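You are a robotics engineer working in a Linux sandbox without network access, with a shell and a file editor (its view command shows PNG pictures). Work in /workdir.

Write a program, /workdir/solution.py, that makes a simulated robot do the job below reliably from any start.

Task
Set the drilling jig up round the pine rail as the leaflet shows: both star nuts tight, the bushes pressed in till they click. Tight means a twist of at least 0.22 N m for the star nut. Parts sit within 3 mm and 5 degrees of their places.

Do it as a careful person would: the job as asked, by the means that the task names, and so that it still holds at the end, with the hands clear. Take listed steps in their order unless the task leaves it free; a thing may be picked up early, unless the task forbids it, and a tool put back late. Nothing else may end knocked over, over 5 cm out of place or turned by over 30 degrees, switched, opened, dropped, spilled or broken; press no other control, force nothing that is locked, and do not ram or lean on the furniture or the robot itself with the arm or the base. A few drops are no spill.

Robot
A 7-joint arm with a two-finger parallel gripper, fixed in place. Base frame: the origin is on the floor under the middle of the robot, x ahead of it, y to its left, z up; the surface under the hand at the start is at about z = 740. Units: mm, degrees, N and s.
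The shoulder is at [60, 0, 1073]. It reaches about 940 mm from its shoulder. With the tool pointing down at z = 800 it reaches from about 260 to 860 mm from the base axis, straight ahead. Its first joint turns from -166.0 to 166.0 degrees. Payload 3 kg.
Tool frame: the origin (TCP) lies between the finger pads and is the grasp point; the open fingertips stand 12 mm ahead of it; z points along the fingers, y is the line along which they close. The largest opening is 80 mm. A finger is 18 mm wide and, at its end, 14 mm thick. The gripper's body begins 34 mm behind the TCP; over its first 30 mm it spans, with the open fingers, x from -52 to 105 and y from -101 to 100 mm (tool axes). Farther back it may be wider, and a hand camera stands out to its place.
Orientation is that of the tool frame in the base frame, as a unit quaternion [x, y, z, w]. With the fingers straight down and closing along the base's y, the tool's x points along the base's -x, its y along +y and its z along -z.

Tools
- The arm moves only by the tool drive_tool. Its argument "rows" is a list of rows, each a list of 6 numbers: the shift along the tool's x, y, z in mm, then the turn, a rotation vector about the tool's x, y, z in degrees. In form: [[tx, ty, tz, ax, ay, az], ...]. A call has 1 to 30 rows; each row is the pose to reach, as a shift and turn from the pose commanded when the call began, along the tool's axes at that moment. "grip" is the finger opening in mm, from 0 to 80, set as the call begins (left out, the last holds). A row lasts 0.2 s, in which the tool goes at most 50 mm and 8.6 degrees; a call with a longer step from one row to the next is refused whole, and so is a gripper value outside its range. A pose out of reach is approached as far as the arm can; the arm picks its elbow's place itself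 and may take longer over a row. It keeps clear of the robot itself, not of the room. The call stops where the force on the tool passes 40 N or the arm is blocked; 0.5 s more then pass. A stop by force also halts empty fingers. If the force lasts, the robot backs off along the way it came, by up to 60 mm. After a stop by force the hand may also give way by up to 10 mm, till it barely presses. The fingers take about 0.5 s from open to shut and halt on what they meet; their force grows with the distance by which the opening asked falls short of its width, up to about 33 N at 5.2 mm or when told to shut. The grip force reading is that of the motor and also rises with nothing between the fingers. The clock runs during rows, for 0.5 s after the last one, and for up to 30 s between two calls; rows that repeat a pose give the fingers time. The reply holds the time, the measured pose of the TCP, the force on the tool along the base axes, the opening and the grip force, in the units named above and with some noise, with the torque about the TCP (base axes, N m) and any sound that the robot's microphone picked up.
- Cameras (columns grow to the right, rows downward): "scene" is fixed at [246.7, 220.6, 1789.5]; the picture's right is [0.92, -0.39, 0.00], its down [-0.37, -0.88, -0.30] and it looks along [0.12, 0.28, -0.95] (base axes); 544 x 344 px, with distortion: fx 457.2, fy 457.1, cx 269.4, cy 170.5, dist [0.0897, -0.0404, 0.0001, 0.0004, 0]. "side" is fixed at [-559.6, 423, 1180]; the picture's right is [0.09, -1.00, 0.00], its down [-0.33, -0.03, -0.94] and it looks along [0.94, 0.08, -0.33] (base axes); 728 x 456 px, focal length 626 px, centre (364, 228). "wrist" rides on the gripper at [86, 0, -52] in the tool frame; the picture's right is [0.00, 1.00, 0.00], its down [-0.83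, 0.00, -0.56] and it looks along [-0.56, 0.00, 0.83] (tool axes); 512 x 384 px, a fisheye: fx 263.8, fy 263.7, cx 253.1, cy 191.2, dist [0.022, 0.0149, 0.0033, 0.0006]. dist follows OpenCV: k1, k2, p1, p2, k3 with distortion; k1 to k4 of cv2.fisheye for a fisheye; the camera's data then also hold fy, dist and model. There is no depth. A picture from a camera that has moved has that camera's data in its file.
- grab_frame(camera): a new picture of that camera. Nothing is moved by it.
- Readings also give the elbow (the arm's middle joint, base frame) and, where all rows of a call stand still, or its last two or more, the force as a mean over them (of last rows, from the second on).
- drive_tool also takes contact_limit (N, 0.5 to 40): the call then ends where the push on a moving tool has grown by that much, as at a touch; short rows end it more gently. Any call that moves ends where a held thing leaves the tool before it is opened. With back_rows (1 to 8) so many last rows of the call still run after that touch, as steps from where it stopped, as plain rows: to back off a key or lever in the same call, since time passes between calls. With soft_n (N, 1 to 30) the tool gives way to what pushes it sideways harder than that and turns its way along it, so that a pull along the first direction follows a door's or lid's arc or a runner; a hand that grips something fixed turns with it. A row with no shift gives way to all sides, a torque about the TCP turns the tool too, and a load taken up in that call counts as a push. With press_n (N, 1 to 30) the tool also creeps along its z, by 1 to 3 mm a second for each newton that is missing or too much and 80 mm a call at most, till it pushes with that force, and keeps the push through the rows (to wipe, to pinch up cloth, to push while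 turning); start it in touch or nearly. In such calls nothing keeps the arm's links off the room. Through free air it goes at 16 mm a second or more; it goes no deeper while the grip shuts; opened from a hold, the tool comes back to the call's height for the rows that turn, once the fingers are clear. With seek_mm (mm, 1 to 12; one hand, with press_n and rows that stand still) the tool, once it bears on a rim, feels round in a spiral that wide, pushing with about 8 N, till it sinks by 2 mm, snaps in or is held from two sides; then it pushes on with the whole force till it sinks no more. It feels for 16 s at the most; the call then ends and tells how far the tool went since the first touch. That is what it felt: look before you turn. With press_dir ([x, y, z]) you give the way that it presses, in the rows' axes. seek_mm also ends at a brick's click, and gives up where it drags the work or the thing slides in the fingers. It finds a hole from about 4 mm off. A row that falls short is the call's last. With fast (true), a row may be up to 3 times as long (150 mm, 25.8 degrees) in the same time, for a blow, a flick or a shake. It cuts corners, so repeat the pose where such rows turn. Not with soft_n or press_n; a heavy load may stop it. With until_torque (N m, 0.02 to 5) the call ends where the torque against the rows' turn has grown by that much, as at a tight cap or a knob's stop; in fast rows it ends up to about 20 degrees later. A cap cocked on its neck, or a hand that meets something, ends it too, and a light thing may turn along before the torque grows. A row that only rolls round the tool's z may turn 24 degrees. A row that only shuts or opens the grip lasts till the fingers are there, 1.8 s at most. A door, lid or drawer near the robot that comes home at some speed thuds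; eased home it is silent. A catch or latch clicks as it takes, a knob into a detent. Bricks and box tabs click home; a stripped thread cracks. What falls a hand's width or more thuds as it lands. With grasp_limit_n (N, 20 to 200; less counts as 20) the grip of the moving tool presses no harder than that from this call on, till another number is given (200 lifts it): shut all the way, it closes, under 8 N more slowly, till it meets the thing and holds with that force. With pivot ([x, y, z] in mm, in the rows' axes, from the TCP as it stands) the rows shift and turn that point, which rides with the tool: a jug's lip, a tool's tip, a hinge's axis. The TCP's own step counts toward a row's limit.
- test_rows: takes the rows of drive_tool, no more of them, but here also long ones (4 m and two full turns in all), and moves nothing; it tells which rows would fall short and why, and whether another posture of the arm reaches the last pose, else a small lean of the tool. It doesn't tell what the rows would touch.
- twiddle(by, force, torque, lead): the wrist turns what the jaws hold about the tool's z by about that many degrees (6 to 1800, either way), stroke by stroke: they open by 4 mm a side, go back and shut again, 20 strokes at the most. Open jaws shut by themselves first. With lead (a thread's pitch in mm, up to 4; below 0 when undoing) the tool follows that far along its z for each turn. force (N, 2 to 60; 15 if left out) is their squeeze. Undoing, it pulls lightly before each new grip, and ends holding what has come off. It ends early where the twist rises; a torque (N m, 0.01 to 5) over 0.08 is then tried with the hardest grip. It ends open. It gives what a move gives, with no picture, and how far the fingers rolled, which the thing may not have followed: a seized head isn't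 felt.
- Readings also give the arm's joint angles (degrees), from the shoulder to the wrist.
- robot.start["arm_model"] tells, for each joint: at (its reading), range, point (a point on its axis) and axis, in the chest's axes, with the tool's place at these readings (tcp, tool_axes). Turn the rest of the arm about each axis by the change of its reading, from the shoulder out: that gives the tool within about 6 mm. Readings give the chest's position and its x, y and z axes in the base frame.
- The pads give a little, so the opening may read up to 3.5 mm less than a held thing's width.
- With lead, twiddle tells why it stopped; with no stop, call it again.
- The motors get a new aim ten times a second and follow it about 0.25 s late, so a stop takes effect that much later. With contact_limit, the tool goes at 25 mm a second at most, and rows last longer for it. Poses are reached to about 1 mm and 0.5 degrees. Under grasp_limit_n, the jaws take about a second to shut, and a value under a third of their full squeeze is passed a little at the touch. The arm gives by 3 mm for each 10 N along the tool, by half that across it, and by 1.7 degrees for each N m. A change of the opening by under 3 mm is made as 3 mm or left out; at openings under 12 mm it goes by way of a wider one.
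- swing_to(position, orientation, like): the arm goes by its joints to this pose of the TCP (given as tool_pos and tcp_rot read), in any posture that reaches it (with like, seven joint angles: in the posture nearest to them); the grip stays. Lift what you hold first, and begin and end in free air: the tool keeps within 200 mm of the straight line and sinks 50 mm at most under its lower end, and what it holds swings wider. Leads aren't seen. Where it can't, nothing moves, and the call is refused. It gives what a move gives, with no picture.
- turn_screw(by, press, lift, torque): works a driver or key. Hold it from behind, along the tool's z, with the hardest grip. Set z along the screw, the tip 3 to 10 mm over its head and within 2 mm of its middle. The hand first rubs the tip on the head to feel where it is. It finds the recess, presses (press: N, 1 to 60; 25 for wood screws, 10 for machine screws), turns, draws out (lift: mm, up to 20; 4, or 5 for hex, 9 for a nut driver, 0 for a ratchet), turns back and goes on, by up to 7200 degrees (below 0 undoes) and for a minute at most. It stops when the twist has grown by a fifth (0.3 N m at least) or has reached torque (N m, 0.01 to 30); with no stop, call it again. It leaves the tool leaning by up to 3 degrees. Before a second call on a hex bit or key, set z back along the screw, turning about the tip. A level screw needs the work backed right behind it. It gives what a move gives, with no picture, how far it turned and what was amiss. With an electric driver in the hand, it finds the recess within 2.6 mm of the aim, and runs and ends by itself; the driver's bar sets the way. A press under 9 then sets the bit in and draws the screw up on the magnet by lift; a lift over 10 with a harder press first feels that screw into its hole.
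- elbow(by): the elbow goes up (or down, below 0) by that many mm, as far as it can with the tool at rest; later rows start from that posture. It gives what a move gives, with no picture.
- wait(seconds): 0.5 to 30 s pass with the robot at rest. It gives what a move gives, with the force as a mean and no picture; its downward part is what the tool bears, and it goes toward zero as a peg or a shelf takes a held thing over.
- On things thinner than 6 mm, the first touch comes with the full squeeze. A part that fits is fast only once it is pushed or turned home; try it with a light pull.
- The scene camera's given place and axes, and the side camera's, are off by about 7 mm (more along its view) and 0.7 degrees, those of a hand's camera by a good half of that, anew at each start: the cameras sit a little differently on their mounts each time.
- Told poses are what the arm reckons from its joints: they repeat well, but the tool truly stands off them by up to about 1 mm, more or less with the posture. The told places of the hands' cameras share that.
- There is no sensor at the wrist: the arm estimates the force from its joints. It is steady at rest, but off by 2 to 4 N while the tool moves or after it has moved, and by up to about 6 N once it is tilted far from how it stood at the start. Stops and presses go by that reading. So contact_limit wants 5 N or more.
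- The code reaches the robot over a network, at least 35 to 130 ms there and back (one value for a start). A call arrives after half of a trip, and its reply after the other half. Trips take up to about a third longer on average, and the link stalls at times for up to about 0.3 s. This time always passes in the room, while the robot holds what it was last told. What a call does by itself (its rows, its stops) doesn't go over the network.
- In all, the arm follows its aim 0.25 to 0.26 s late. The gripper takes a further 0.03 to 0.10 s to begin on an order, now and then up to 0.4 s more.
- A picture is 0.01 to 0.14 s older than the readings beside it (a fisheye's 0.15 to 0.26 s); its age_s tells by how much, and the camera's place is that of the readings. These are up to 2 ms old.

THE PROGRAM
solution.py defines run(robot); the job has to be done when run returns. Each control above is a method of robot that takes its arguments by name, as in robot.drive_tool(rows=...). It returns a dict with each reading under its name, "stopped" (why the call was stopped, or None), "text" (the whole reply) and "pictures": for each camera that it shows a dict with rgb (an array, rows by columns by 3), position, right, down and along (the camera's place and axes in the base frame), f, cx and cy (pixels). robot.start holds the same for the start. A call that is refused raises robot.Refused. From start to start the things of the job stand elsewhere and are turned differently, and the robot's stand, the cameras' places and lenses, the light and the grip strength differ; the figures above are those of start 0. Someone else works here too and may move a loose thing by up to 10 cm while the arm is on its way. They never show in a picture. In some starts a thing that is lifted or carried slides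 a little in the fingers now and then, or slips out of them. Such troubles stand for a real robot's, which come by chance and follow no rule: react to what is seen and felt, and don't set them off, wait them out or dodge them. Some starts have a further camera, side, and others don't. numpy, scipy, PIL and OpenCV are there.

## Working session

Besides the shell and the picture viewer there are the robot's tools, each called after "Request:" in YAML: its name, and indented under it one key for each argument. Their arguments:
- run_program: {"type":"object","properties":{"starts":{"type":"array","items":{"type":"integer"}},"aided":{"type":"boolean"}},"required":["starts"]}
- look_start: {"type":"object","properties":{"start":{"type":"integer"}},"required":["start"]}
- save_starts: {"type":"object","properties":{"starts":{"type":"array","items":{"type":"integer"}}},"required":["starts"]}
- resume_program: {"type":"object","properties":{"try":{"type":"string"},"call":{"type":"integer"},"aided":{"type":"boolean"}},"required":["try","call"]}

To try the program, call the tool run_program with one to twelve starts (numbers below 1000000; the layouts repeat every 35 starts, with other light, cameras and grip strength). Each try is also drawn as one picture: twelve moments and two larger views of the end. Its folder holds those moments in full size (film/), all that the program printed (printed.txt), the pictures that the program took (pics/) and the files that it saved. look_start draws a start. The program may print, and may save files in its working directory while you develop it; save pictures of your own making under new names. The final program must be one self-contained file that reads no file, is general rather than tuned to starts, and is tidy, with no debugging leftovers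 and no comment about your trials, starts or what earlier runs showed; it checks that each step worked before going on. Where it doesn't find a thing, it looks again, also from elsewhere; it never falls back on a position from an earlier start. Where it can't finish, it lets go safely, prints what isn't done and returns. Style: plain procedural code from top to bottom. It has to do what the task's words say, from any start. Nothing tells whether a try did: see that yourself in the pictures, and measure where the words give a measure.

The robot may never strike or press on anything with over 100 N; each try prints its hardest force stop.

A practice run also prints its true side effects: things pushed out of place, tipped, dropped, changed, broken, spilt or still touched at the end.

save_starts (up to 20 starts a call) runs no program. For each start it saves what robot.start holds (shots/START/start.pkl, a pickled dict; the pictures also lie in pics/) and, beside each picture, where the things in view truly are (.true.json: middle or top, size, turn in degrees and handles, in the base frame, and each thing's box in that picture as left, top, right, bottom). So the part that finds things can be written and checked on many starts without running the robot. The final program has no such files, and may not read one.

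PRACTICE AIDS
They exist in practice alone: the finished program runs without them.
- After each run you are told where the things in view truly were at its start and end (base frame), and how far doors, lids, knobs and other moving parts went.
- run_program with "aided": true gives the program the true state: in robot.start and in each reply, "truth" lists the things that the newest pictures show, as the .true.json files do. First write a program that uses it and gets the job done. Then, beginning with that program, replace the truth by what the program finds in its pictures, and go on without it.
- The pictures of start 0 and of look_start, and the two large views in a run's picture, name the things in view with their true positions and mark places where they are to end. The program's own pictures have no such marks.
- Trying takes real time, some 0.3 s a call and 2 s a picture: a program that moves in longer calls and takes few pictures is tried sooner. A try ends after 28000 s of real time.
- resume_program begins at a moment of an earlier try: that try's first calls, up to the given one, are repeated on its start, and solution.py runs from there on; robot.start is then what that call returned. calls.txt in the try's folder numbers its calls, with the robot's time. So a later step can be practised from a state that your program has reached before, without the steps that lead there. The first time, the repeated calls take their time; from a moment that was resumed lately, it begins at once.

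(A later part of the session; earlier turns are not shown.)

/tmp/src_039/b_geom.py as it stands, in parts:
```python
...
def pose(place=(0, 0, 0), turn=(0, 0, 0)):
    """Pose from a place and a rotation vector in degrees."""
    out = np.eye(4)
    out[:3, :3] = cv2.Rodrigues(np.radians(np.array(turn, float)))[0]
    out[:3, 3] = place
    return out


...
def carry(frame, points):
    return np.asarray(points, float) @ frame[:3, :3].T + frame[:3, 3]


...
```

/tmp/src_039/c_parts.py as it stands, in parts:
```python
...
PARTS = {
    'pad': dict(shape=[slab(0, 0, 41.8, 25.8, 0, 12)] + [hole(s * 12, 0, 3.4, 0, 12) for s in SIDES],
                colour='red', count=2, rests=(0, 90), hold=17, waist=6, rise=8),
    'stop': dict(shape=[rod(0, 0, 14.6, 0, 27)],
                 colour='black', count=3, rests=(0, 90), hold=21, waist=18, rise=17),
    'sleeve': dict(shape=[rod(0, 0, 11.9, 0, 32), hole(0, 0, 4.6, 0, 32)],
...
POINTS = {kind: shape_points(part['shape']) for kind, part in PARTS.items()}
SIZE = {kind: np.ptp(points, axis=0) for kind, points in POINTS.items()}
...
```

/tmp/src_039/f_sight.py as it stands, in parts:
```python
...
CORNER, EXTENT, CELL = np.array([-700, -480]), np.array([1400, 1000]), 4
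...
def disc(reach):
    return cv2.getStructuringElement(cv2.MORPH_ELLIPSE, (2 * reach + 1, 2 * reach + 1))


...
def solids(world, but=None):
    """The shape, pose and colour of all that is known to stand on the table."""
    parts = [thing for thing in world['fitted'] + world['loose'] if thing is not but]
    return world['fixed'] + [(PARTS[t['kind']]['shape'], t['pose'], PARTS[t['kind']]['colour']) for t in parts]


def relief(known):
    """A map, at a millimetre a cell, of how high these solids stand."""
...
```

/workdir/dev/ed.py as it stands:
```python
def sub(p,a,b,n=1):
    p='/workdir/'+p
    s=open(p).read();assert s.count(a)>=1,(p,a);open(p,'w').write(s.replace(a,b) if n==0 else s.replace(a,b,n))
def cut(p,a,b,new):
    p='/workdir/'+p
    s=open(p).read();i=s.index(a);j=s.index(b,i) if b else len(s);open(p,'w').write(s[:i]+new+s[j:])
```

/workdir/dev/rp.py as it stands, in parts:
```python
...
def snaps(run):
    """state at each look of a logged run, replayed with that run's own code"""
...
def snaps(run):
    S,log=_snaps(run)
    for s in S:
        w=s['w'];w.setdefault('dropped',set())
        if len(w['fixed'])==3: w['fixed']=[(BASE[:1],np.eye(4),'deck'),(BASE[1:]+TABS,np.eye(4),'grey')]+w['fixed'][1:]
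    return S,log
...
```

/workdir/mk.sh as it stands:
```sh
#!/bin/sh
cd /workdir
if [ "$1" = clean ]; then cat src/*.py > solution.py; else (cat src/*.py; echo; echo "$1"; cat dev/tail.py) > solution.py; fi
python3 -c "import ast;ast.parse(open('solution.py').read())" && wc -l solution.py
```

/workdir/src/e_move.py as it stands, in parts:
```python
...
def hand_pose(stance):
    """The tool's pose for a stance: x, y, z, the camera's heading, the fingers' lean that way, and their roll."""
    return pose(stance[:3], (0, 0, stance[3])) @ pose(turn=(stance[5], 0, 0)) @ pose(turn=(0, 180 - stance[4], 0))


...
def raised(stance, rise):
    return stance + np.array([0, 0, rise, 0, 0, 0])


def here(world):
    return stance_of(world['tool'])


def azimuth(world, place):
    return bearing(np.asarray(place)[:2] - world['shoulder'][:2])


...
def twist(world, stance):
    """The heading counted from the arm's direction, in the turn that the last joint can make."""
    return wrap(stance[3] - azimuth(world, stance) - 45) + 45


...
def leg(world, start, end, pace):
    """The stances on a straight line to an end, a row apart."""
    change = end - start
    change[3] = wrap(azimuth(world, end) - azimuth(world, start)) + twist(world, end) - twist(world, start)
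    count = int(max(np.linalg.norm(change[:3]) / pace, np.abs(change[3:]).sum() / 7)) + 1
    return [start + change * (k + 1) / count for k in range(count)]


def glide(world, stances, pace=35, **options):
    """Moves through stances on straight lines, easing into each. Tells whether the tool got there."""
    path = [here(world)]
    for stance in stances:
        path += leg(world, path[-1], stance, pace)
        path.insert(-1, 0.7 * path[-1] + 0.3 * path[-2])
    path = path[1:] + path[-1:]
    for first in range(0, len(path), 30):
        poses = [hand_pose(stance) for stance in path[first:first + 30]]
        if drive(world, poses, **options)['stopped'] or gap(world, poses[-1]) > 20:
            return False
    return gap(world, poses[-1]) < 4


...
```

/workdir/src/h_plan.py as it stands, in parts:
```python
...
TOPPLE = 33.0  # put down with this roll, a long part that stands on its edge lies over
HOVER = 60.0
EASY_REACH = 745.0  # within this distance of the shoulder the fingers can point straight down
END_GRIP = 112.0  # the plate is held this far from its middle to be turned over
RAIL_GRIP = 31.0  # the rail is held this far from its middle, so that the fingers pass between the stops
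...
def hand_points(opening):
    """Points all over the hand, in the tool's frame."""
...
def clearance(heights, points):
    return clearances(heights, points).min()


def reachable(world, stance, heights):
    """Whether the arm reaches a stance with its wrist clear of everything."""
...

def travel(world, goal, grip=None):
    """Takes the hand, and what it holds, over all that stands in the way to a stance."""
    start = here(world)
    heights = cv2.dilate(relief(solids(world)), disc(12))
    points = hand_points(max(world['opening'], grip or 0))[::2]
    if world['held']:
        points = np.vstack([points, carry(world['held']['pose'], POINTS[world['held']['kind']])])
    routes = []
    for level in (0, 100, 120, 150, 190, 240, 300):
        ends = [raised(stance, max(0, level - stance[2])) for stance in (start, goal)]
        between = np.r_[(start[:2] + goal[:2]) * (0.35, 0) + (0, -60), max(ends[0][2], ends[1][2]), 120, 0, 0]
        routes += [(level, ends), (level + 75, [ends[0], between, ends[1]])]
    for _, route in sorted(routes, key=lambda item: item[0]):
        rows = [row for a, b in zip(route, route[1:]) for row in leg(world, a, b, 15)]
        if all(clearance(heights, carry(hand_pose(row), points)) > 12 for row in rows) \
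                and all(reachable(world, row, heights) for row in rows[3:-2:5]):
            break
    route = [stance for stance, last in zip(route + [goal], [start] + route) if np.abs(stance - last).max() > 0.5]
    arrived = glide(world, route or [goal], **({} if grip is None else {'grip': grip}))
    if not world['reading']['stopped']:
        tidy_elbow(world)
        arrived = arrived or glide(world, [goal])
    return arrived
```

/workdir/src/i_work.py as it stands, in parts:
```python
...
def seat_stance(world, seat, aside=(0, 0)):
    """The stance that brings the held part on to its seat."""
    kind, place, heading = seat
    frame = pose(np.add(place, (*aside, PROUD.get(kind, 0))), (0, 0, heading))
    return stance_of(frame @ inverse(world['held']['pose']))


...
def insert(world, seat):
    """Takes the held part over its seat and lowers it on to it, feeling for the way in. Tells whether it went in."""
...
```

View /workdir/runs/042_start133/film.png

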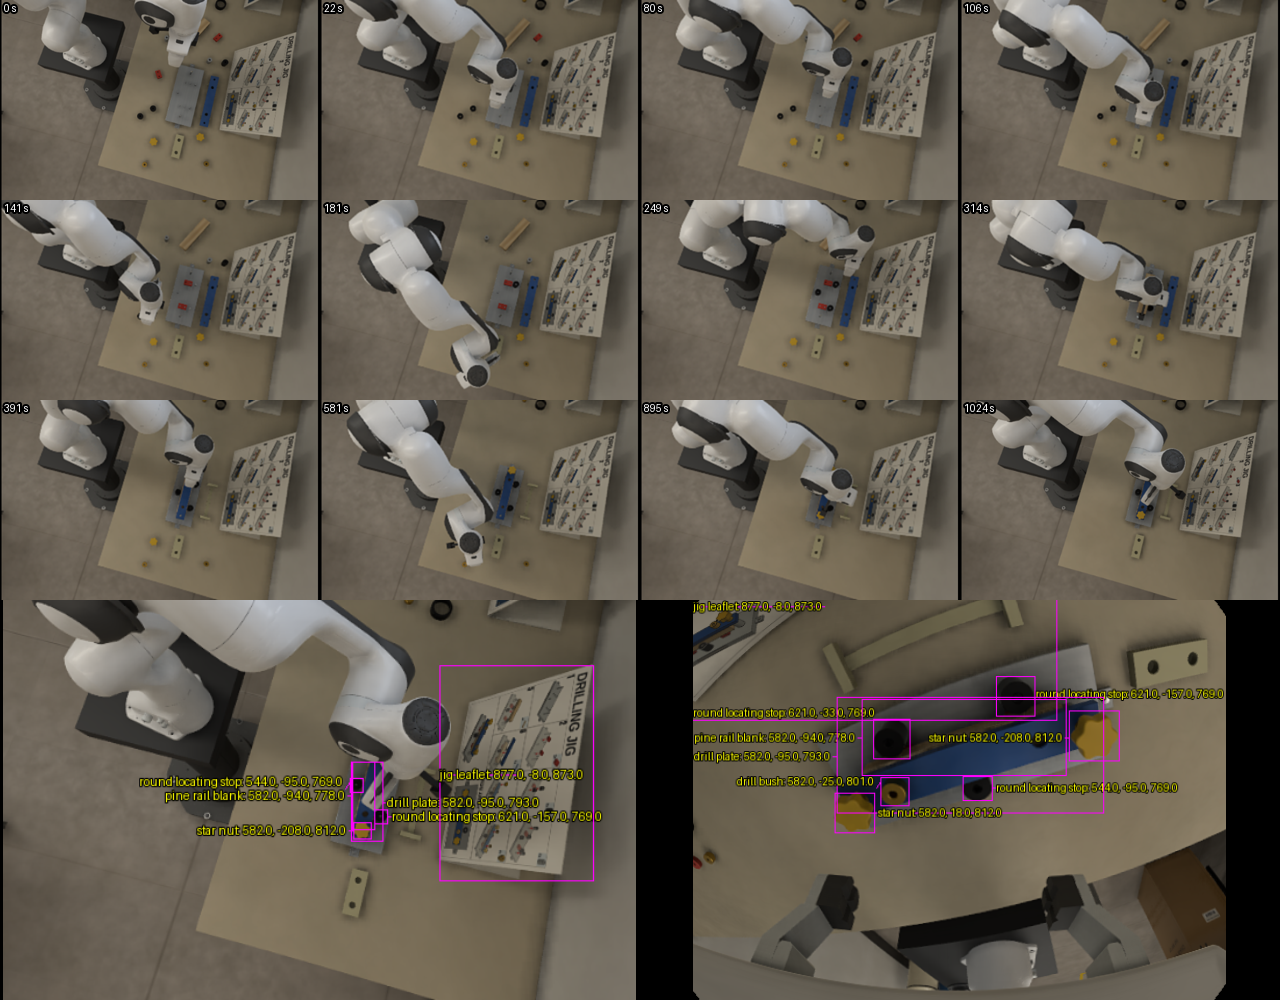

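```bash
cd /workdir; cat runs/042_start133/trace.txt | cut -c1-170 | sed -n 1,200p | grep -v measure_hold | head -90; grep -n "def relief" -A22 src/f_sight.py; grep -n "def clearances" -B2 -A10 src/f_sight.py; grep -n "def solids" -A12 src/f_sight.py
```

```text
[25 38s] calibrate: share 1.00 mount [91.8, 2.8, -58.0] z0 740.0
[25 38s] find_leaflet: [-86.0, 200.0] 2
[25 38s] take_stock: True nut[264.8, -92.8, 14.0] up1.00 yaw-5 s0.99; bush[376.6, -105.8, 11.5] up1.00 yaw0 s0.95; bush[297.5, 173.9, 11.5] up1.00 yaw0 s0.94; nut[185.3, 
[33 70s] pick_up: pad[-74.1, -158.8, 6.0] up1.00 yaw-147 s1.00 -> [-72.0, -158.0, 17.0, 32.7, 0.0, 0.0] direct=True m7 cost 4
[37 77s] insert: True off [0.1, 0.3, 4.8, -0.0, -0.0, 0.2]
[41 82s] seated: pad True [-0.3, -0.3, 0.4] tilt 0.3
[48 94s] pick_up: pad[-346.8, 91.0, 6.0] up1.00 yaw147 s1.00 -> [-347.1, 91.7, 17.0, -212.9, 0.0, 0.0] direct=True m7 cost 0
[52 102s] insert: True off [-0.2, 0.5, 4.1, 0.1, -0.1, 0.4]
[56 108s] seated: pad True [0.2, 0.5, 0.7] tilt 0.2
[63]   drive_tool stopped in row 5: the held thing left the tool; the commanded pose is now the measured one 
[65 124s] pick_up: stop[108.7, -139.0, 13.5] up1.00 yaw-0 s0.98 FAILED
[71 136s] search: stop[-215.2, 155.6, 13.5] up1.00 yaw0 s1.02; stop[163.4, -189.3, 13.5] up1.00 yaw-0 s1.00; stop[99.6, -137.7, 13.5] up1.00 yaw-0 s0.97
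[78 150s] pick_up: stop[99.6, -137.7, 13.5] up1.00 yaw-0 s0.97 -> [99.7, -137.5, 21.0, 89.9, 0.0, 0.0] direct=True m7 cost 0
[82 157s] insert: True off [-0.0, 0.6, 0.7, -359.7, -0.1, 0.3]
[86 162s] seated: stop True [-0.2, -0.4, 0.6] tilt 0.7
[93 173s] pick_up: stop[-215.2, 155.6, 13.5] up1.00 yaw0 s1.02 -> [-215.9, 155.5, 21.0, 90.0, 0.0, 0.0] direct=True m7 cost 2
[95 177s] insert: False off [0.0, 0.2, 21.8, -359.9, -0.4, -0.3]
[99 187s] put_down: [359.3, -40.4, 86.5, 46.1, 0.7, 0.2]
[106 197s] pick_up: stop[359.7, -39.8, 14.2] up1.00 yaw47 s0.70 -> [360.2, -40.4, 21.0, 45.0, 0.0, 0.0] direct=True m7 cost 3
[111]   drive_tool stopped in row 2: it sank and bears again, or is held from two sides; the commanded pose i 
[111 210s] insert: True off [-0.0, 1.2, 0.4, -0.2, -0.3, 0.0]
[115 215s] seated: stop True [-0.1, -0.0, 0.9] tilt 0.6
[122 226s] pick_up: stop[163.1, -189.3, 13.5] up1.00 yaw-0 s1.01 -> [163.0, -188.7, 21.0, 89.9, 0.0, 0.0] direct=True m7 cost 0
[126 234s] insert: True off [0.2, 1.4, 0.7, 0.4, -0.0, -0.1]
[130 239s] seated: stop True [0.1, 0.0, 0.7] tilt 1.0
[137 250s] pick_up: sleeve[-206.8, 76.0, 16.0] up1.00 yaw0 s1.01 -> [-205.9, 76.5, 27.0, 90.1, 0.0, 0.0] direct=True m7 cost 2
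[141 260s] insert: True off [-0.1, 0.8, 0.6, -0.2, 0.0, 0.2]
[145 265s] seated: sleeve True [0.1, 0.0, -0.0] tilt 0.4
[152 276s] pick_up: sleeve[-269.8, -166.7, 16.0] up1.00 yaw0 s0.95 -> [-268.8, -166.7, 27.0, 90.0, 0.0, 0.0] direct=True m7 cost 3
[156 287s] insert: True off [-0.0, 1.6, 0.4, -359.9, -0.3, -0.1]
[160 292s] seated: sleeve True [0.2, 0.2, -0.2] tilt 0.1
[167 304s] pick_up: rail[-332.4, -31.1, 10.0] up1.00 yaw154 s1.02 -> [-303.7, -43.6, 17.0, -206.2, 0.0, 0.0] direct=True m7 cost 10
[171 314s] hook_in: [0.3, 0.0, 9.4, -0.0, 0.3, 0.0] F[2.0, 2.3, -1.1] None
[172 315s] insert: True off [-0.5, 1.2, 0.3, -0.0, -0.3, -0.0]
[176 320s] seated: rail True [-0.6, 0.7, -0.2] tilt 0.2
[183 330s] pick_up: plate[0.2, 123.0, 19.0] up1.00 yaw180 s1.03 -> [-0.3, 123.6, 27.5, -180.1, 0.0, 0.0] direct=True m7 cost 3
[187 337s] insert: True off [0.3, 1.3, 1.0, -0.1, -0.4, 0.2]
[191 342s] seated: plate True [-0.3, 0.7, -0.1] tilt 0.3
[198]   drive_tool stopped in row 5: the held thing left the tool; the commanded pose is now the measured one 
[200 357s] pick_up: nut[184.5, 119.1, 14.0] up1.00 yaw25 s0.99 FAILED
[206 370s] search: nut[263.8, -92.7, 14.0] up1.00 yaw-5 s0.98; nut[187.5, 119.0, 14.0] up1.00 yaw23 s0.97
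[213 381s] pick_up: nut[187.5, 119.0, 14.0] up1.00 yaw23 s0.97 -> [187.4, 119.1, 26.0, 22.8, 0.0, 0.0] direct=True m7 cost 4
[217 388s] insert: True off [0.1, 0.7, -0.1, 359.9, 0.0, -0.2]
[241 572s] tighten: True [-112.9, -0.0, 84.0, -250.7, -0.1, 0.0]
[245 578s] seated: nut True [0.5, -0.2, -0.2] tilt 0.2
[252 589s] pick_up: nut[263.8, -92.7, 14.0] up1.00 yaw-5 s0.98 -> [264.3, -92.2, 26.0, 114.6, 0.0, 0.0] direct=True m7 cost 2
[256 596s] insert: True off [-0.0, 1.9, -0.2, 359.8, -0.0, -0.0]
[280 782s] tighten: True [113.3, 0.7, 84.3, -249.0, 0.2, -0.4]
[284 787s] seated: nut True [-0.1, 0.0, -0.2] tilt 0.1
[291 798s] pick_up: bush[297.1, 174.7, 11.5] up1.00 yaw0 s1.00 -> [297.0, 173.9, 23.0, 90.0, 0.0, 0.0] direct=True m7 cost 0
[296]   drive_tool stopped in row 2: it sank and bears again, or is held from two sides; the commanded pose i 
[296 809s] insert: True off [-0.6, 0.9, -0.2, 0.1, 0.7, -0.0]
[300 814s] seated: bush True [-0.3, 0.2, 1.8] tilt 0.7
[309]   drive_tool  snap
[310 827s] press_home: True
[312 828s] seated: bush True [-0.4, 0.3, 0.6] tilt 0.7
[319 842s] pick_up: bush[377.2, -105.3, 11.5] up1.00 yaw0 s1.00 -> [377.2, -105.6, 23.0, 15.1, 0.0, 0.0] direct=True m7 cost 3
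[320]   drive_tool stopped in row 11: the held thing left the tool; the commanded pose is now the measured on thud
[320 844s] travel: SHORT of [69.5, -0.1, 92.2, -0.0, -0.5, 0.0] at [166.8, -33.3, 150.7, 4.6, -0.2, 0.0]
[321]   wait  thud, thud, thud
[322 849s] insert: False LOST
[350 899s] search: 
[350 899s] make_room: False
[350 899s] slide_free: False [-4.4, 24.7, 122.5, -109.7, -0.0, 0.2]
[373 939s] search: 
[373 939s] make_room: False
[373 939s] slide_free: False [-4.1, 24.4, 121.9, -110.2, 0.1, 0.4]
[397 981s] search: 
[397 981s] make_room: False
[397 981s] slide_free: False [-3.5, 24.5, 122.3, -110.1, -0.3, -0.1]
[421 1022s] search: 
[421 1022s] make_room: False
[421 1022s] slide_free: False [-4.5, 25.0, 121.9, -110.1, -0.1, 0.1]
cpu 46
30:def relief(known):
31-    """A map, at a millimetre a cell, of how high these solids stand."""
32-    heights = np.zeros(EXTENT[::-1], np.float32)
33-    for shape, frame, _ in known:
34-        for piece in shape:
35-            if piece.get('hole'):
36-                continue
37-            piece = dict(piece, radius=piece['radius'] + piece['lobes']) if 'lobes' in piece else piece
38-            points = carry(frame, shape_points([piece]))[:, :2] - CORNER
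39-            low, high = np.clip([points.min(0) - 3, points.max(0) + 4], 0, EXTENT).astype(int)
40-            x, y = np.meshgrid(np.arange(low[0], high[0]), np.arange(low[1], high[1]))
41-            eye = np.r_[(low + high) / 2 + CORNER, 1e6]
42-            tops = 1e6 * (1 - entry([piece], frame, eye, np.dstack([x + CORNER[0], y + CORNER[1], 0 * x])))
43-            heights[y, x] = np.maximum(heights[y, x], tops)
44-    return heights
45-
46-
47-def log_colours(view):
48-    return np.log(cv2.GaussianBlur(view['image'], (0, 0), 0.9) + 4)
49-
50-
51-def clear_pixels(world, view):
52-    """The pixels of a view that lie in the lens's circle and past the fingers."""
17-
18-
19:def clearances(heights, points):
20-    """How far these points stand over a map of heights."""
21-    return points[..., 2] - read_map(heights, points)
22-
23-
24-def solids(world, but=None):
25-    """The shape, pose and colour of all that is known to stand on the table."""
26-    parts = [thing for thing in world['fitted'] + world['loose'] if thing is not but]
27-    return world['fixed'] + [(PARTS[t['kind']]['shape'], t['pose'], PARTS[t['kind']]['colour']) for t in parts]
28-
29-
24:def solids(world, but=None):
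25-    """The shape, pose and colour of all that is known to stand on the table."""
26-    parts = [thing for thing in world['fitted'] + world['loose'] if thing is not but]
27-    return world['fixed'] + [(PARTS[t['kind']]['shape'], t['pose'], PARTS[t['kind']]['colour']) for t in parts]
28-
29-
30-def relief(known):
31-    """A map, at a millimetre a cell, of how high these solids stand."""
32-    heights = np.zeros(EXTENT[::-1], np.float32)
33-    for shape, frame, _ in known:
34-        for piece in shape:
35-            if piece.get('hole'):
36-                continue
```

```bash
cd /workdir; cp -r src /tmp/src_042; cat > /tmp/e1.py <<'EOF'
exec(open('dev/ed.py').read())
sub('src/e_move.py','''def glide(world, stances, pace=35, **options):
    """Moves through stances on straight lines, easing into each. Tells whether the tool got there."""
    path = [here(world)]
    for stance in stances:
        path += leg(world, path[-1], stance, pace)
        path.insert(-1, 0.7 * path[-1] + 0.3 * path[-2])
    path = path[1:] + path[-1:]
    for first in range(0, len(path), 30):
''','''def glide(world, stances, pace=35, ease=True, **options):
    """Moves through stances on straight lines, easing into each or only the last. Tells whether the tool got there."""
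    path = [here(world)]
    for stance in stances:
        path += leg(world, path[-1], stance, pace)
        if ease or stance is stances[-1]:
            path.insert(-1, 0.7 * path[-1] + 0.3 * path[-2])
    path = path[1:] + path[-1:]
    for first in range(0, len(path), 30):
''')
cut('src/h_plan.py','def travel(world, goal, grip=None):','    if not world[\'reading\'][\'stopped\']:','''def high_route(world, goal, points):
    """The stances of a way over all that stands between the hand and a goal."""
    start, heights = here(world), cv2.dilate(relief(solids(world)), disc(12))
    routes = []
    for level in (0, 100, 120, 150, 190, 240, 300):
        ends = [raised(stance, max(0, level - stance[2])) for stance in (start, goal)]
        between = np.r_[(start[:2] + goal[:2]) * (0.35, 0) + (0, -60), max(ends[0][2], ends[1][2]), 120, 0, 0]
        routes += [(level, ends), (level + 75, [ends[0], between, ends[1]])]
    for _, route in sorted(routes, key=lambda item: item[0]):
        rows = [row for a, b in zip(route, route[1:]) for row in leg(world, a, b, 15)]
        if all(clearance(heights, carry(hand_pose(row), points)) > 12 for row in rows) \\
                and all(reachable(world, row, heights) for row in rows[3:-2:5]):
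            break
    return route


def low_route(world, goal, points):
    """The stances of a way that keeps a held part near the table, so that it cannot fall far. Or None."""
    start, end = (raised(stance, -stance[2]) for stance in (here(world), goal))
    heights = np.maximum(cv2.dilate(relief(solids(world)), disc(8)), SIZE['sleeve'][2])
    routes = []
    for place in [(start[:2] + end[:2]) / 2] + DETOURS:
        share = (np.linalg.norm(place - start[:2]) + 1) / (np.linalg.norm([place - start[:2], place - end[:2]], axis=1).sum() + 2)
        heading = azimuth(world, place) + (1 - share) * twist(world, start) + share * twist(world, end)
        between = np.r_[place, 0, heading, (1 - share) * start[4:] + share * end[4:]]
        rows = np.array([start] + leg(world, start, between, 20) + leg(world, between, end, 20))
        needs = np.array([10 - clearance(heights, carry(hand_pose(row), points)) for row in rows])
        apart = np.abs(np.arange(len(rows)) - np.arange(len(rows))[:, None])
        rows[:, 2] = np.max(needs - np.maximum(18 * apart - 8, 0), axis=1)
        routes.append(rows)
    for rows in sorted(routes, key=lambda rows: np.sum(rows[:, 2] ** 4))[:12]:
        if all(reachable(world, row, heights) for row in rows[2:-1:3]):
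            return list(rows)
    return None


def travel(world, goal, grip=None):
    """Takes the hand, and what it holds, past all that stands in the way to a stance."""
    held, points = world['held'], hand_points(max(world['opening'], grip or 0))[::2]
    if held:
        points = np.vstack([points, carry(held['pose'], POINTS[held['kind']])])
    low = held and low_route(world, goal, points)
    route = low or high_route(world, goal, points)
    route = [stance for stance, last in zip(route + [goal], [here(world)] + route) if np.abs(stance - last).max() > 0.5]
    arrived = glide(world, route or [goal], ease=not low, **({} if grip is None else {'grip': grip}))
''')
sub('src/h_plan.py',"HOVER = 60.0\n","HOVER = 60.0\nDETOURS = list(np.mgrid[-240:241:60, -130:131:65].reshape(2, -1).T)  # places by which a part may be carried\n")
EOF
cat dev/ed.py; python3 /tmp/e1.py; tail -22 src/h_plan.py; cat dev/rp.py; awk 'length>120' src/*.py
```

```text
def sub(p,a,b,n=1):
    p='/workdir/'+p
    s=open(p).read();assert s.count(a)>=1,(p,a);open(p,'w').write(s.replace(a,b) if n==0 else s.replace(a,b,n))
def cut(p,a,b,new):
    p='/workdir/'+p
    s=open(p).read();i=s.index(a);j=s.index(b,i) if b else len(s);open(p,'w').write(s[:i]+new+s[j:])
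        rows[:, 2] = np.max(needs - np.maximum(18 * apart - 8, 0), axis=1)
        routes.append(rows)
    for rows in sorted(routes, key=lambda rows: np.sum(rows[:, 2] ** 4))[:12]:
        if all(reachable(world, row, heights) for row in rows[2:-1:3]):
            return list(rows)
    return None


def travel(world, goal, grip=None):
    """Takes the hand, and what it holds, past all that stands in the way to a stance."""
    held, points = world['held'], hand_points(max(world['opening'], grip or 0))[::2]
    if held:
        points = np.vstack([points, carry(held['pose'], POINTS[held['kind']])])
    low = held and low_route(world, goal, points)
    route = low or high_route(world, goal, points)
    route = [stance for stance, last in zip(route + [goal], [here(world)] + route) if np.abs(stance - last).max() > 0.5]
    arrived = glide(world, route or [goal], ease=not low, **({} if grip is None else {'grip': grip}))
    if not world['reading']['stopped']:
        tidy_elbow(world)
        arrived = arrived or glide(world, [goal])
    return arrived

exec(open('/workdir/dev/common.py').read())
import copy,os,inspect
class Done(BaseException): pass
class Replay:
    class Refused(Exception): pass
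    def __init__(s,start,log): s.start=start;s.log=log;s.i=0
    def __getattr__(s,name):
        def call(**k):
            if s.i>=len(s.log): raise Done()
            n,kk,r=s.log[s.i];s.i+=1
            assert n==name,(s.i,n,name)
            return r
        return call
def snaps(run):
    """state at each look of a logged run, replayed with that run's own code"""
    run=glob.glob(f'/workdir/runs/{run}*')[0] if not os.path.isdir(run) else run
    start,log=pickle.load(open(run+'/replay.pkl','rb'))
    if not os.path.exists(run+'/snaps.pkl'):
        G={'print':lambda *a:None};exec(open(run+'/solution.py').read(),G);R=Replay(start,log);S=[];look0=G['look']
        def look(world):
            v=look0(world)
            st=inspect.stack(0);fn=[f.function for f in st[1:9] if f.function!='g']
            seat=next((f.frame.f_locals['seat'] for f in st if 'seat' in f.frame.f_locals),None)
            w={k:(x if k in('bare','top','ours','arm','lens','fixed') else copy.deepcopy(x)) for k,x in world.items() if k not in('robot','rays','reading','recent','rng')}
            S.append(dict(i=R.i,fn=fn,seat=seat,w=w));return v
        G['look']=look
        try: G['run'](R)
        except Done: pass
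        pickle.dump(S,open(run+'/snaps.pkl','wb'))
    S=pickle.load(open(run+'/snaps.pkl','rb'));rays=None
    for s in S:
        w=s['w'];r=log[s['i']-1][2];p=r['pictures']['wrist']
        if rays is None: rays=pixel_rays(w['lens'],p['rgb'].shape)
        w['rays']=rays;w['reading']=next(l[2] for l in log[s['i']-1::-1]+[(0,0,start)] if 'tool_pos' in l[2]);w['robot']=Fake(start)
        s['view']=make_view(w,p,w['opening'])
    return S,log
_snaps=snaps
def snaps(run):
    S,log=_snaps(run)
    for s in S:
        w=s['w'];w.setdefault('dropped',set())
        if len(w['fixed'])==3: w['fixed']=[(BASE[:1],np.eye(4),'deck'),(BASE[1:]+TABS,np.eye(4),'grey')]+w['fixed'][1:]
    return S,log
_snaps2=snaps
def snaps(run):
    S,log=_snaps2(run)
    for s in S: s['w'].setdefault('recent',[])
    return S,log
        share = (np.linalg.norm(place - start[:2]) + 1) / (np.linalg.norm([place - start[:2], place - end[:2]], axis=1).sum() + 2)
```

```bash
cd /workdir; cat > /tmp/e2.py <<'EOF'
exec(open('dev/ed.py').read())
cut('src/h_plan.py',"        share = (np.linalg.norm(place","        rows = np.array([start]","        between = np.r_[place, end[2:]]\n")
EOF
python3 /tmp/e2.py; cat dev/common.py | head -40
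cat > dev/q60.py <<'EOF'
exec(open('/workdir/dev/rp.py').read())
import time,sys
ims=[]
S,log=snaps('/workdir/runs/'+sys.argv[1])
for s in S:
    if s['fn'][:2]==['measure_hold','pick_up'] and s['seat']:
        w=s['w'];w['tool']=pose((0,0,30))@w['tool'];seat=s['seat'];kind=seat[0]
        if w['held']['kind']!=kind: continue
        goal=raised(seat_stance(w,seat),PARTS[kind]['rise']+10)
        pts=np.vstack([hand_points(w['opening'])[::2],carry(w['held']['pose'],POINTS[kind])])
        t=time.process_time();r=low_route(w,goal,pts);t=time.process_time()-t
        h=high_route(w,goal,pts)
        print(kind,'%.2fs'%t,'goal z %.0f'%goal[2],'high',round(h[-1][2]),r and np.array(r)[:,2].round().astype(int).tolist())
        H=relief(solids(w));im=cv2.applyColorMap(np.clip(H*2.5,0,255).astype(np.uint8),cv2.COLORMAP_BONE)
        for q in r or []:
            p=(q[:2]-CORNER).astype(int);cv2.circle(im,tuple(map(int,p)),4,(0,int(np.clip(255-(q[2]-55)*5,0,255)),255),-1)
        c=-np.array(CORNER).astype(int);ims.append(cv2.resize(im[c[1]-280:c[1]+260,c[0]-450:c[0]+450][::-1],None,fx=.44,fy=.44,interpolation=cv2.INTER_AREA))
while len(ims)%4: ims.append(ims[0]*0)
cv2.imwrite('/workdir/dev/t.png',np.vstack([np.hstack(ims[i:i+4]) for i in range(0,len(ims),4)]))
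EOF
python3 dev/q60.py 042_start133
```

```text
import glob,pickle,sys,time,json
exec(''.join(open(f).read() for f in sorted(glob.glob('/workdir/src/*.py'))))
KN={'rest pad':'pad','round locating stop':'stop','pine rail blank':'rail','spacer sleeve':'sleeve','drill plate':'plate','drill bush':'bush','star nut':'nut'}
class Fake:
    def __init__(s,st): s.start=st
def load(run):
    st,J,log=pickle.load(open(run+'/log.pkl','rb'));W=begin(Fake(st))
    V=[dict(make_view(W,p,r['gripper_width']),tag=t,reading=r) for t,p,r in log]
    return W,W['origin']@J,V
def truth(s):
    th={}
    for c in ('scene','wrist','side'):
        try:
            for t in json.load(open(f'/workdir/shots/{s%35}/pics/000_{c}.true.json'))['things']: th[(t['name'],tuple(t['centre']))]=t
        except FileNotFoundError: pass
    return list(th.values())
def draw(W,view,items,c=None,half=40,z=6,covers=()):
    u=project(W['lens'],carry(inverse(camera_of(W,view)),c)).astype(int) if c is not None else np.array([256,192])
    hw,hh=(half,half) if c is not None else (256,192)
    im=cv2.getRectSubPix(view['image'],(2*hw+1,2*hh+1),(float(u[0]),float(u[1])))
    g=np.percentile(view['image'],98)
    im=cv2.resize((255*(np.clip(im[:,:,::-1]/g/1.1,0,1))**.75).astype(np.uint8),None,fx=z,fy=z,interpolation=cv2.INTER_CUBIC)
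    for sh,F in items:
        X,px,n,o=seen_edges(W,view,sh,F,hand_cover(view) if covers==() else covers,1.5)
        for q,oo in zip(px,o): cv2.circle(im,tuple(((q-u+[hw+.5,hh+.5])*z).astype(int)),1 if z>3 else 0,(0,0,255) if oo else (0,255,0),-1)
    return im
def tile(ims,cols,out='/workdir/dev/t.png'):
    H=max(i.shape[0] for i in ims);Wd=max(i.shape[1] for i in ims);rows=-(-len(ims)//cols)
    M=np.zeros((H*rows,Wd*cols,3),np.uint8)
    for j,im in enumerate(ims): M[(j//cols)*H:(j//cols)*H+im.shape[0],(j%cols)*Wd:(j%cols)*Wd+im.shape[1]]=im
    cv2.imwrite(out,M)
def show(t): return f"{t['kind']}{middle(t['kind'],t['pose']).round(1).tolist()} up{t['pose'][2,2]:.2f} yaw{bearing(t['pose'][:3,0]):.0f} s{t.get('score',0):.2f} v{t.get('shown',0):.2f} d{t.get('distance',0):.0f}"
COL={'red':(0,0,255),'yellow':(0,220,255),'blue':(200,80,0),'black':(90,0,90),'wood':(40,110,190),'grey':(255,255,0),'table':(90,90,90)}
def maskpic(W,v):
    M=colour_masks(W,v);im=np.zeros(v['image'].shape,np.uint8)
    for k in COL: im[M[k]>0]=COL[k]
    return im
def load8(s):
    run=f'runs/008_start{s}';W,J,V=load(run)
    W['mount'],J0=pickle.load(open(run+'/cal.pkl','rb'));J=W['origin']@J0;rebase(W,J,V)
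pad 0.12s goal z 51 high 100 [59, 59, 59, 59, 59, 59, 59, 59, 62, 62, 62]
pad 0.15s goal z 51 high 100 [59, 59, 59, 59, 59, 59, 59, 59, 59, 59, 59, 59, 59, 59, 59, 60, 60, 59, 59, 59, 59, 59, 63]
stop 0.12s goal z 63 high 100 [62, 62, 62, 62, 62, 62, 62, 63, 62, 62, 62, 62, 63, 62]
stop 0.12s goal z 64 high 100 [63, 63, 63, 63, 63, 63, 64, 64, 64, 63, 63, 64, 63]
stop 0.13s goal z 64 high 100 [63, 63, 63, 63, 63, 63, 63, 63, 63, 63, 63, 63, 63, 63, 63, 64, 63]
stop 0.15s goal z 64 high 120 [63, 63, 63, 63, 63, 63, 63, 63, 63, 63, 63, 63, 67, 63, 63, 63, 64, 63]
stop 0.13s goal z 64 high 100 [63, 63, 63, 63, 63, 63, 63, 63, 63, 63, 63, 64, 63]
sleeve 0.13s goal z 107 high 120 [69, 69, 69, 69, 78, 96, 106, 106]
sleeve 0.15s goal z 107 high 120 [69, 69, 69, 69, 69, 69, 69, 69, 69, 69, 69, 69, 69, 69, 69, 69, 69, 69, 69, 79, 97, 107, 107]
rail 0.15s goal z 75 high 100 [59, 59, 59, 59, 59, 59, 59, 59, 59, 59, 59, 59, 59, 59, 59, 59, 59, 59, 66, 71, 71, 87, 97, 87]
plate 0.12s goal z 94 high 100 [56, 56, 60, 70, 72, 83, 93, 83]
nut 0.14s goal z 106 high 120 [68, 68, 68, 68, 68, 68, 68, 68, 68, 68, 68, 68, 70, 80, 80, 84, 95, 105, 105]
nut 0.14s goal z 106 high 120 [68, 68, 68, 68, 68, 68, 68, 68, 68, 68, 68, 68, 69, 79, 79, 84, 95, 105, 105]
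nut 0.14s goal z 107 high 120 [68, 68, 68, 68, 68, 68, 68, 84, 96, 106, 106]
bush 0.16s goal z 93 high 120 [65, 65, 65, 65, 65, 65, 65, 65, 65, 65, 65, 65, 65, 67, 65, 65, 70, 80, 82, 91, 91, 91]
bush 0.16s goal z 92 high 150 [65, 65, 65, 65, 65, 65, 65, 65, 65, 65, 65, 65, 65, 65, 65, 65, 65, 65, 65, 65, 71, 81, 91, 91]
```

View /workdir/dev/t.png

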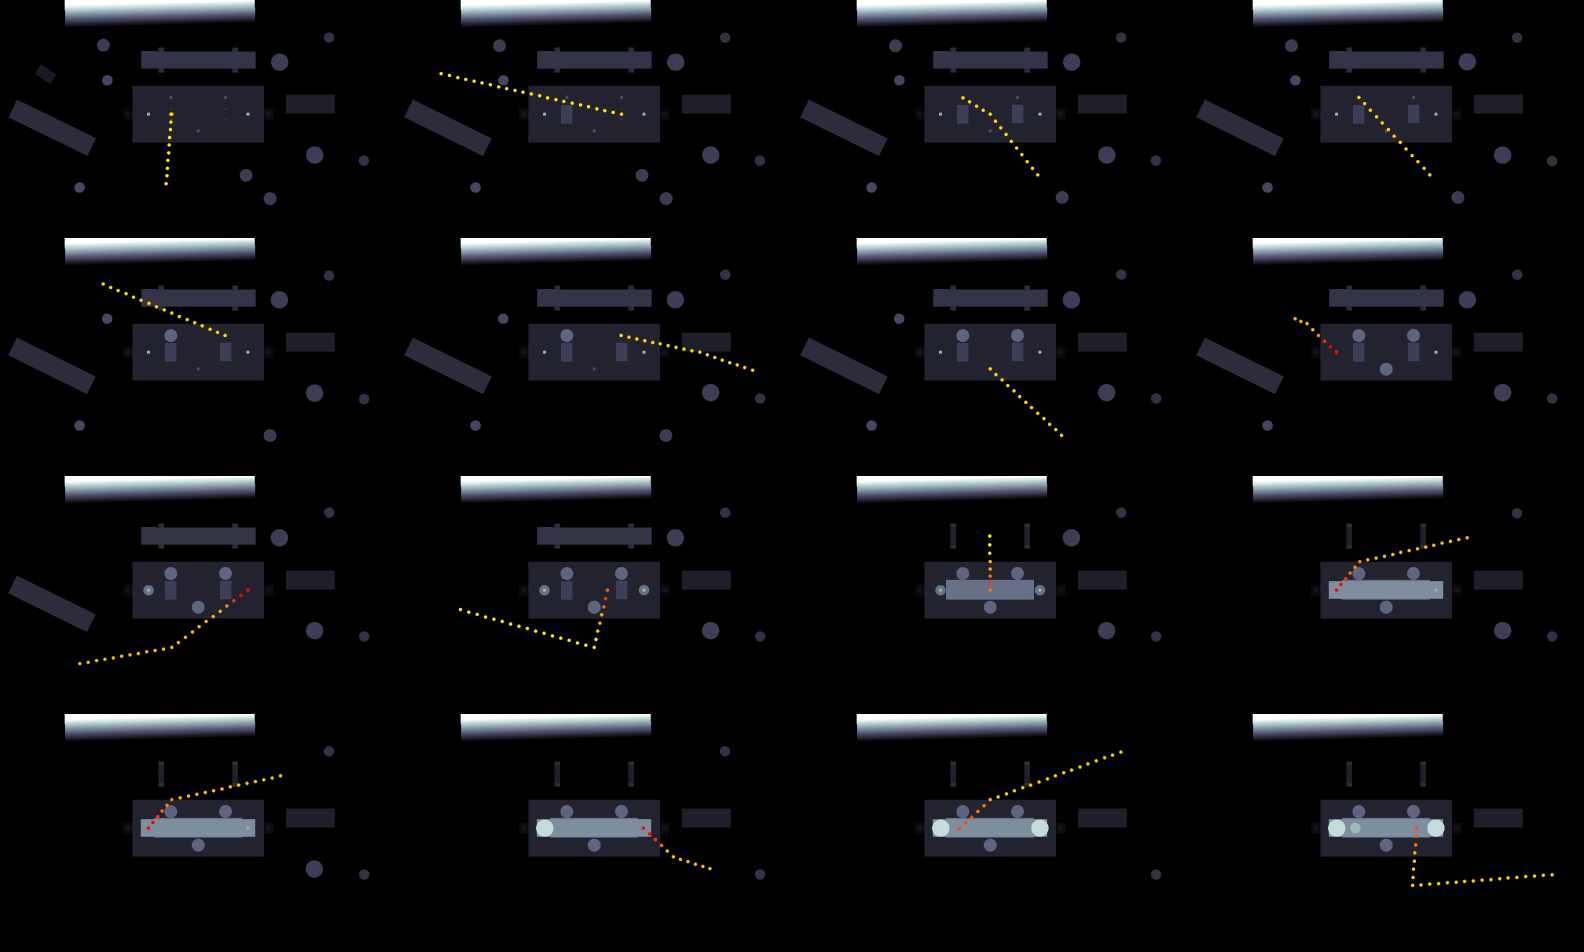

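```bash
cd /workdir; cat > /tmp/e3.py <<'EOF'
exec(open('dev/ed.py').read())
cut('src/h_plan.py',"def low_route(world, goal, points):","def travel(",'''def low_route(world, goal, points):
    """The stances of a way that keeps a held part low and off the jig, so that it cannot fall far. Or None."""
    start, end = (raised(stance, -stance[2]) for stance in (here(world), goal))
    heights = np.maximum(cv2.dilate(relief(solids(world)), disc(8)), SIZE['sleeve'][2])
    routes = []
    for corner, place in itertools.product(([], [(-220, -120)], [(220, -120)]), [(start + end)[:2] / 2] + WAYS_IN):
        stances = [start] + [np.r_[xy, end[2:]] for xy in corner + [place]] + [end]
        rows = np.array([start] + [row for a, b in zip(stances, stances[1:]) for row in leg(world, a, b, 20)])
        needs = np.array([10 - clearance(heights, carry(hand_pose(row), points)) for row in rows])
        needs[[0, -1]] = np.maximum(needs[[0, -1]], (here(world)[2], goal[2]))
        apart = np.abs(np.arange(len(rows)) - np.arange(len(rows))[:, None])
        rows[:, 2] = np.max(needs - np.maximum(18 * apart - 8, 0), axis=1)
        over_jig = (np.abs(rows[:, 0]) < 190) & (rows[:, 1] > -100)
        routes.append((np.sum(rows[:, 2] ** 4 * (1 + 4 * over_jig)), rows))
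    for _, rows in sorted(routes, key=lambda item: item[0])[:20]:
        if all(reachable(world, row, heights) for row in rows[2:-1:3]):
            return list(rows)
    return None


''')
sub('src/h_plan.py',"DETOURS = list(np.mgrid[-240:241:60, -130:131:65].reshape(2, -1).T)  # places by which a part may be carried\n",
"WAYS_IN = [(x, y) for x in range(-220, 221, 55) for y in (-130, 130)] + [(-220, 0), (220, 0)]  # places round the jig\n")
sub('src/h_plan.py',"""        points = np.vstack([points, carry(held['pose'], POINTS[held['kind']])])
""","""        points = np.vstack([points] + [carry(held['pose'], POINTS[held['kind']] * (1, wide, 1)) for wide in (0, 1)])
""")
sub('dev/q60.py',"pts=np.vstack([hand_points(w['opening'])[::2],carry(w['held']['pose'],POINTS[kind])])","pts=np.vstack([hand_points(w['opening'])[::2],carry(w['held']['pose'],POINTS[kind]),carry(w['held']['pose'],POINTS[kind]*(1,0,1))])")
EOF
python3 /tmp/e3.py; python3 dev/q60.py 042_start133 | cut -c1-200; awk 'length>120' src/*.py
```

```text
pad 0.21s goal z 51 high 100 [59, 59, 59, 59, 59, 59, 59, 59, 59, 59, 59, 59, 59, 62]
pad 0.27s goal z 51 high 100 [59, 59, 59, 59, 59, 59, 59, 59, 59, 59, 59, 59, 59, 59, 59, 59, 59, 59, 59, 59, 59, 59, 59, 59, 59, 59, 59, 59, 59, 59, 59, 59, 59, 63, 63]
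stop 0.21s goal z 63 high 100 [62, 62, 62, 62, 62, 62, 62, 62, 62, 62, 62, 62, 62, 62, 63, 63]
stop 0.22s goal z 64 high 100 [63, 63, 63, 63, 63, 63, 63, 63, 63, 63, 63, 63, 63, 64, 64]
stop 0.25s goal z 64 high 100 [63, 63, 63, 63, 63, 63, 63, 63, 63, 63, 63, 63, 63, 63, 63, 63, 63, 63, 63, 63, 63, 63, 63, 63, 63, 63, 63, 63, 63, 63, 63, 63, 63, 63, 64, 64]
stop 0.25s goal z 64 high 120 [63, 63, 63, 63, 63, 63, 63, 63, 63, 63, 63, 63, 63, 63, 63, 63, 63, 63, 63, 64, 64]
stop 0.21s goal z 64 high 100 [63, 63, 63, 63, 63, 63, 63, 63, 63, 63, 63, 63, 63, 64, 64]
sleeve 0.22s goal z 107 high 120 [69, 69, 69, 69, 69, 69, 69, 82, 96, 106, 107]
sleeve 0.22s goal z 107 high 120 [69, 69, 69, 69, 69, 69, 69, 69, 69, 69, 69, 69, 69, 69, 69, 69, 69, 69, 69, 69, 79, 97, 107, 107]
rail 0.27s goal z 75 high 100 [59, 59, 59, 59, 59, 59, 59, 59, 59, 59, 59, 59, 59, 59, 59, 59, 59, 59, 59, 59, 59, 59, 61, 71, 71, 87, 97, 87]
plate 0.25s goal z 94 high 100 [58, 56, 56, 58, 68, 70, 83, 93, 94]
nut 0.26s goal z 106 high 120 [68, 68, 68, 68, 68, 68, 68, 68, 68, 68, 68, 68, 68, 68, 68, 68, 68, 68, 68, 68, 68, 68, 68, 68, 68, 68, 68, 68, 68, 68, 68, 68, 68, 68, 77, 95, 105, 106]
nut 0.26s goal z 106 high 120 [68, 68, 68, 68, 68, 68, 68, 68, 68, 68, 68, 68, 68, 68, 68, 68, 68, 68, 68, 68, 68, 68, 68, 68, 68, 68, 68, 68, 68, 68, 68, 68, 68, 68, 77, 95, 105, 106]
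nut 0.23s goal z 107 high 120 [68, 68, 68, 68, 68, 68, 68, 68, 71, 82, 96, 106, 107]
bush 0.28s goal z 93 high 120 [65, 65, 65, 65, 65, 65, 65, 65, 65, 65, 65, 65, 65, 65, 65, 65, 65, 65, 65, 65, 65, 65, 65, 65, 65, 65, 65, 65, 65, 65, 65, 65, 65, 65, 72, 82, 91, 93]
bush 0.26s goal z 92 high 150 [65, 65, 65, 65, 65, 65, 65, 65, 65, 65, 65, 65, 65, 65, 65, 65, 65, 65, 65, 65, 65, 71, 81, 91, 92]
```

View /workdir/dev/t.png

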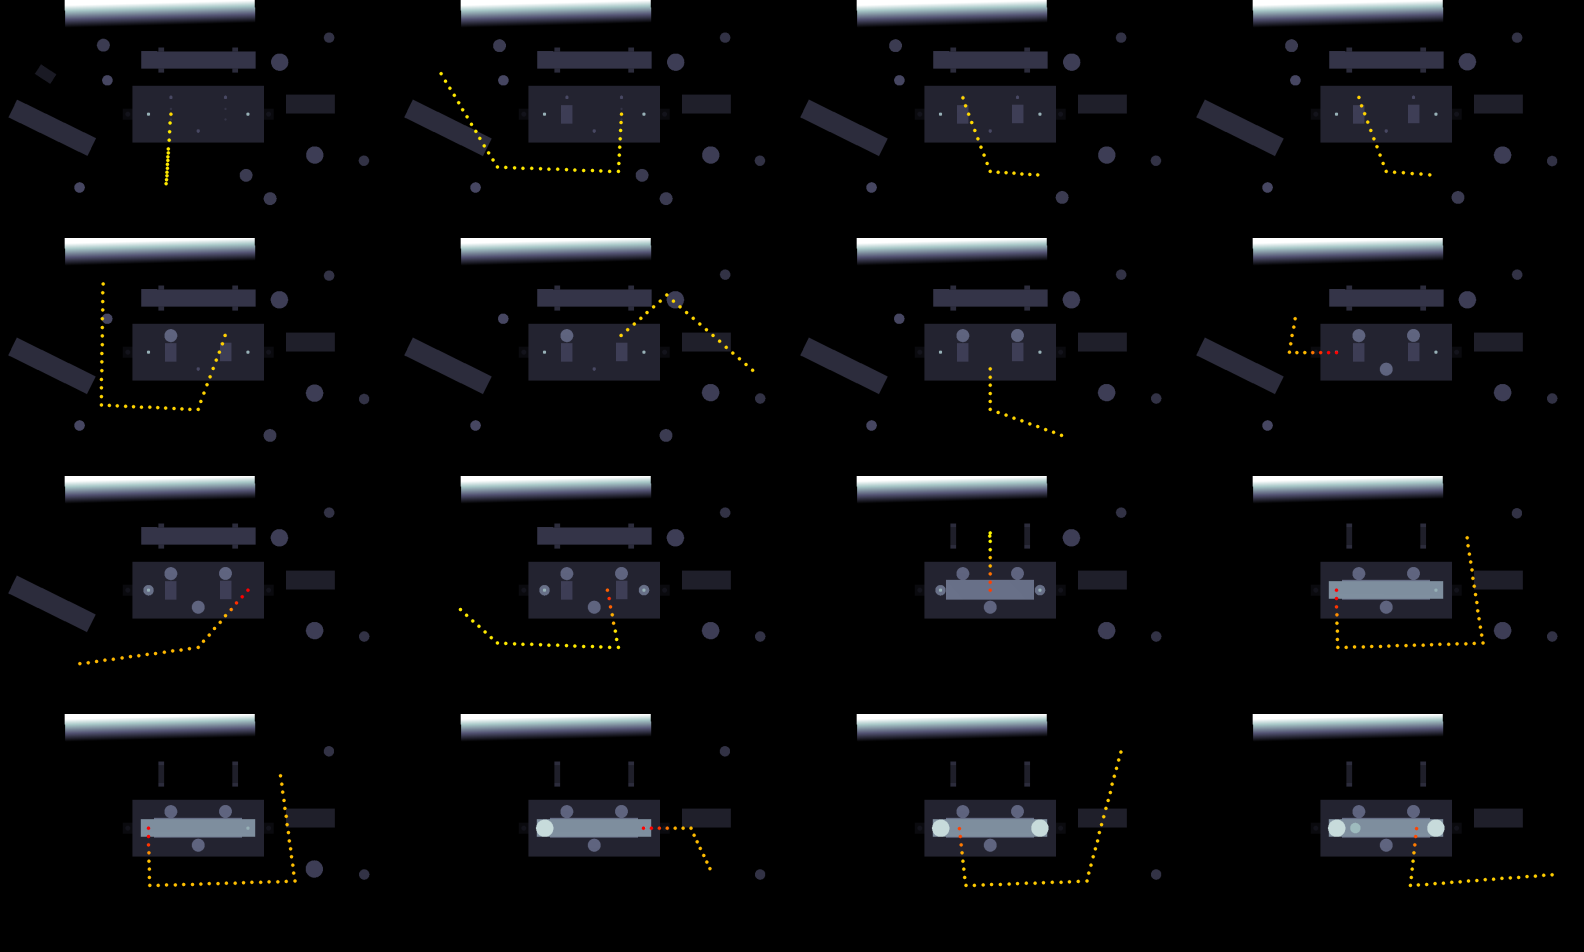

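```bash
cd /workdir; ./mk.sh
```

```text
2016 solution.py
```

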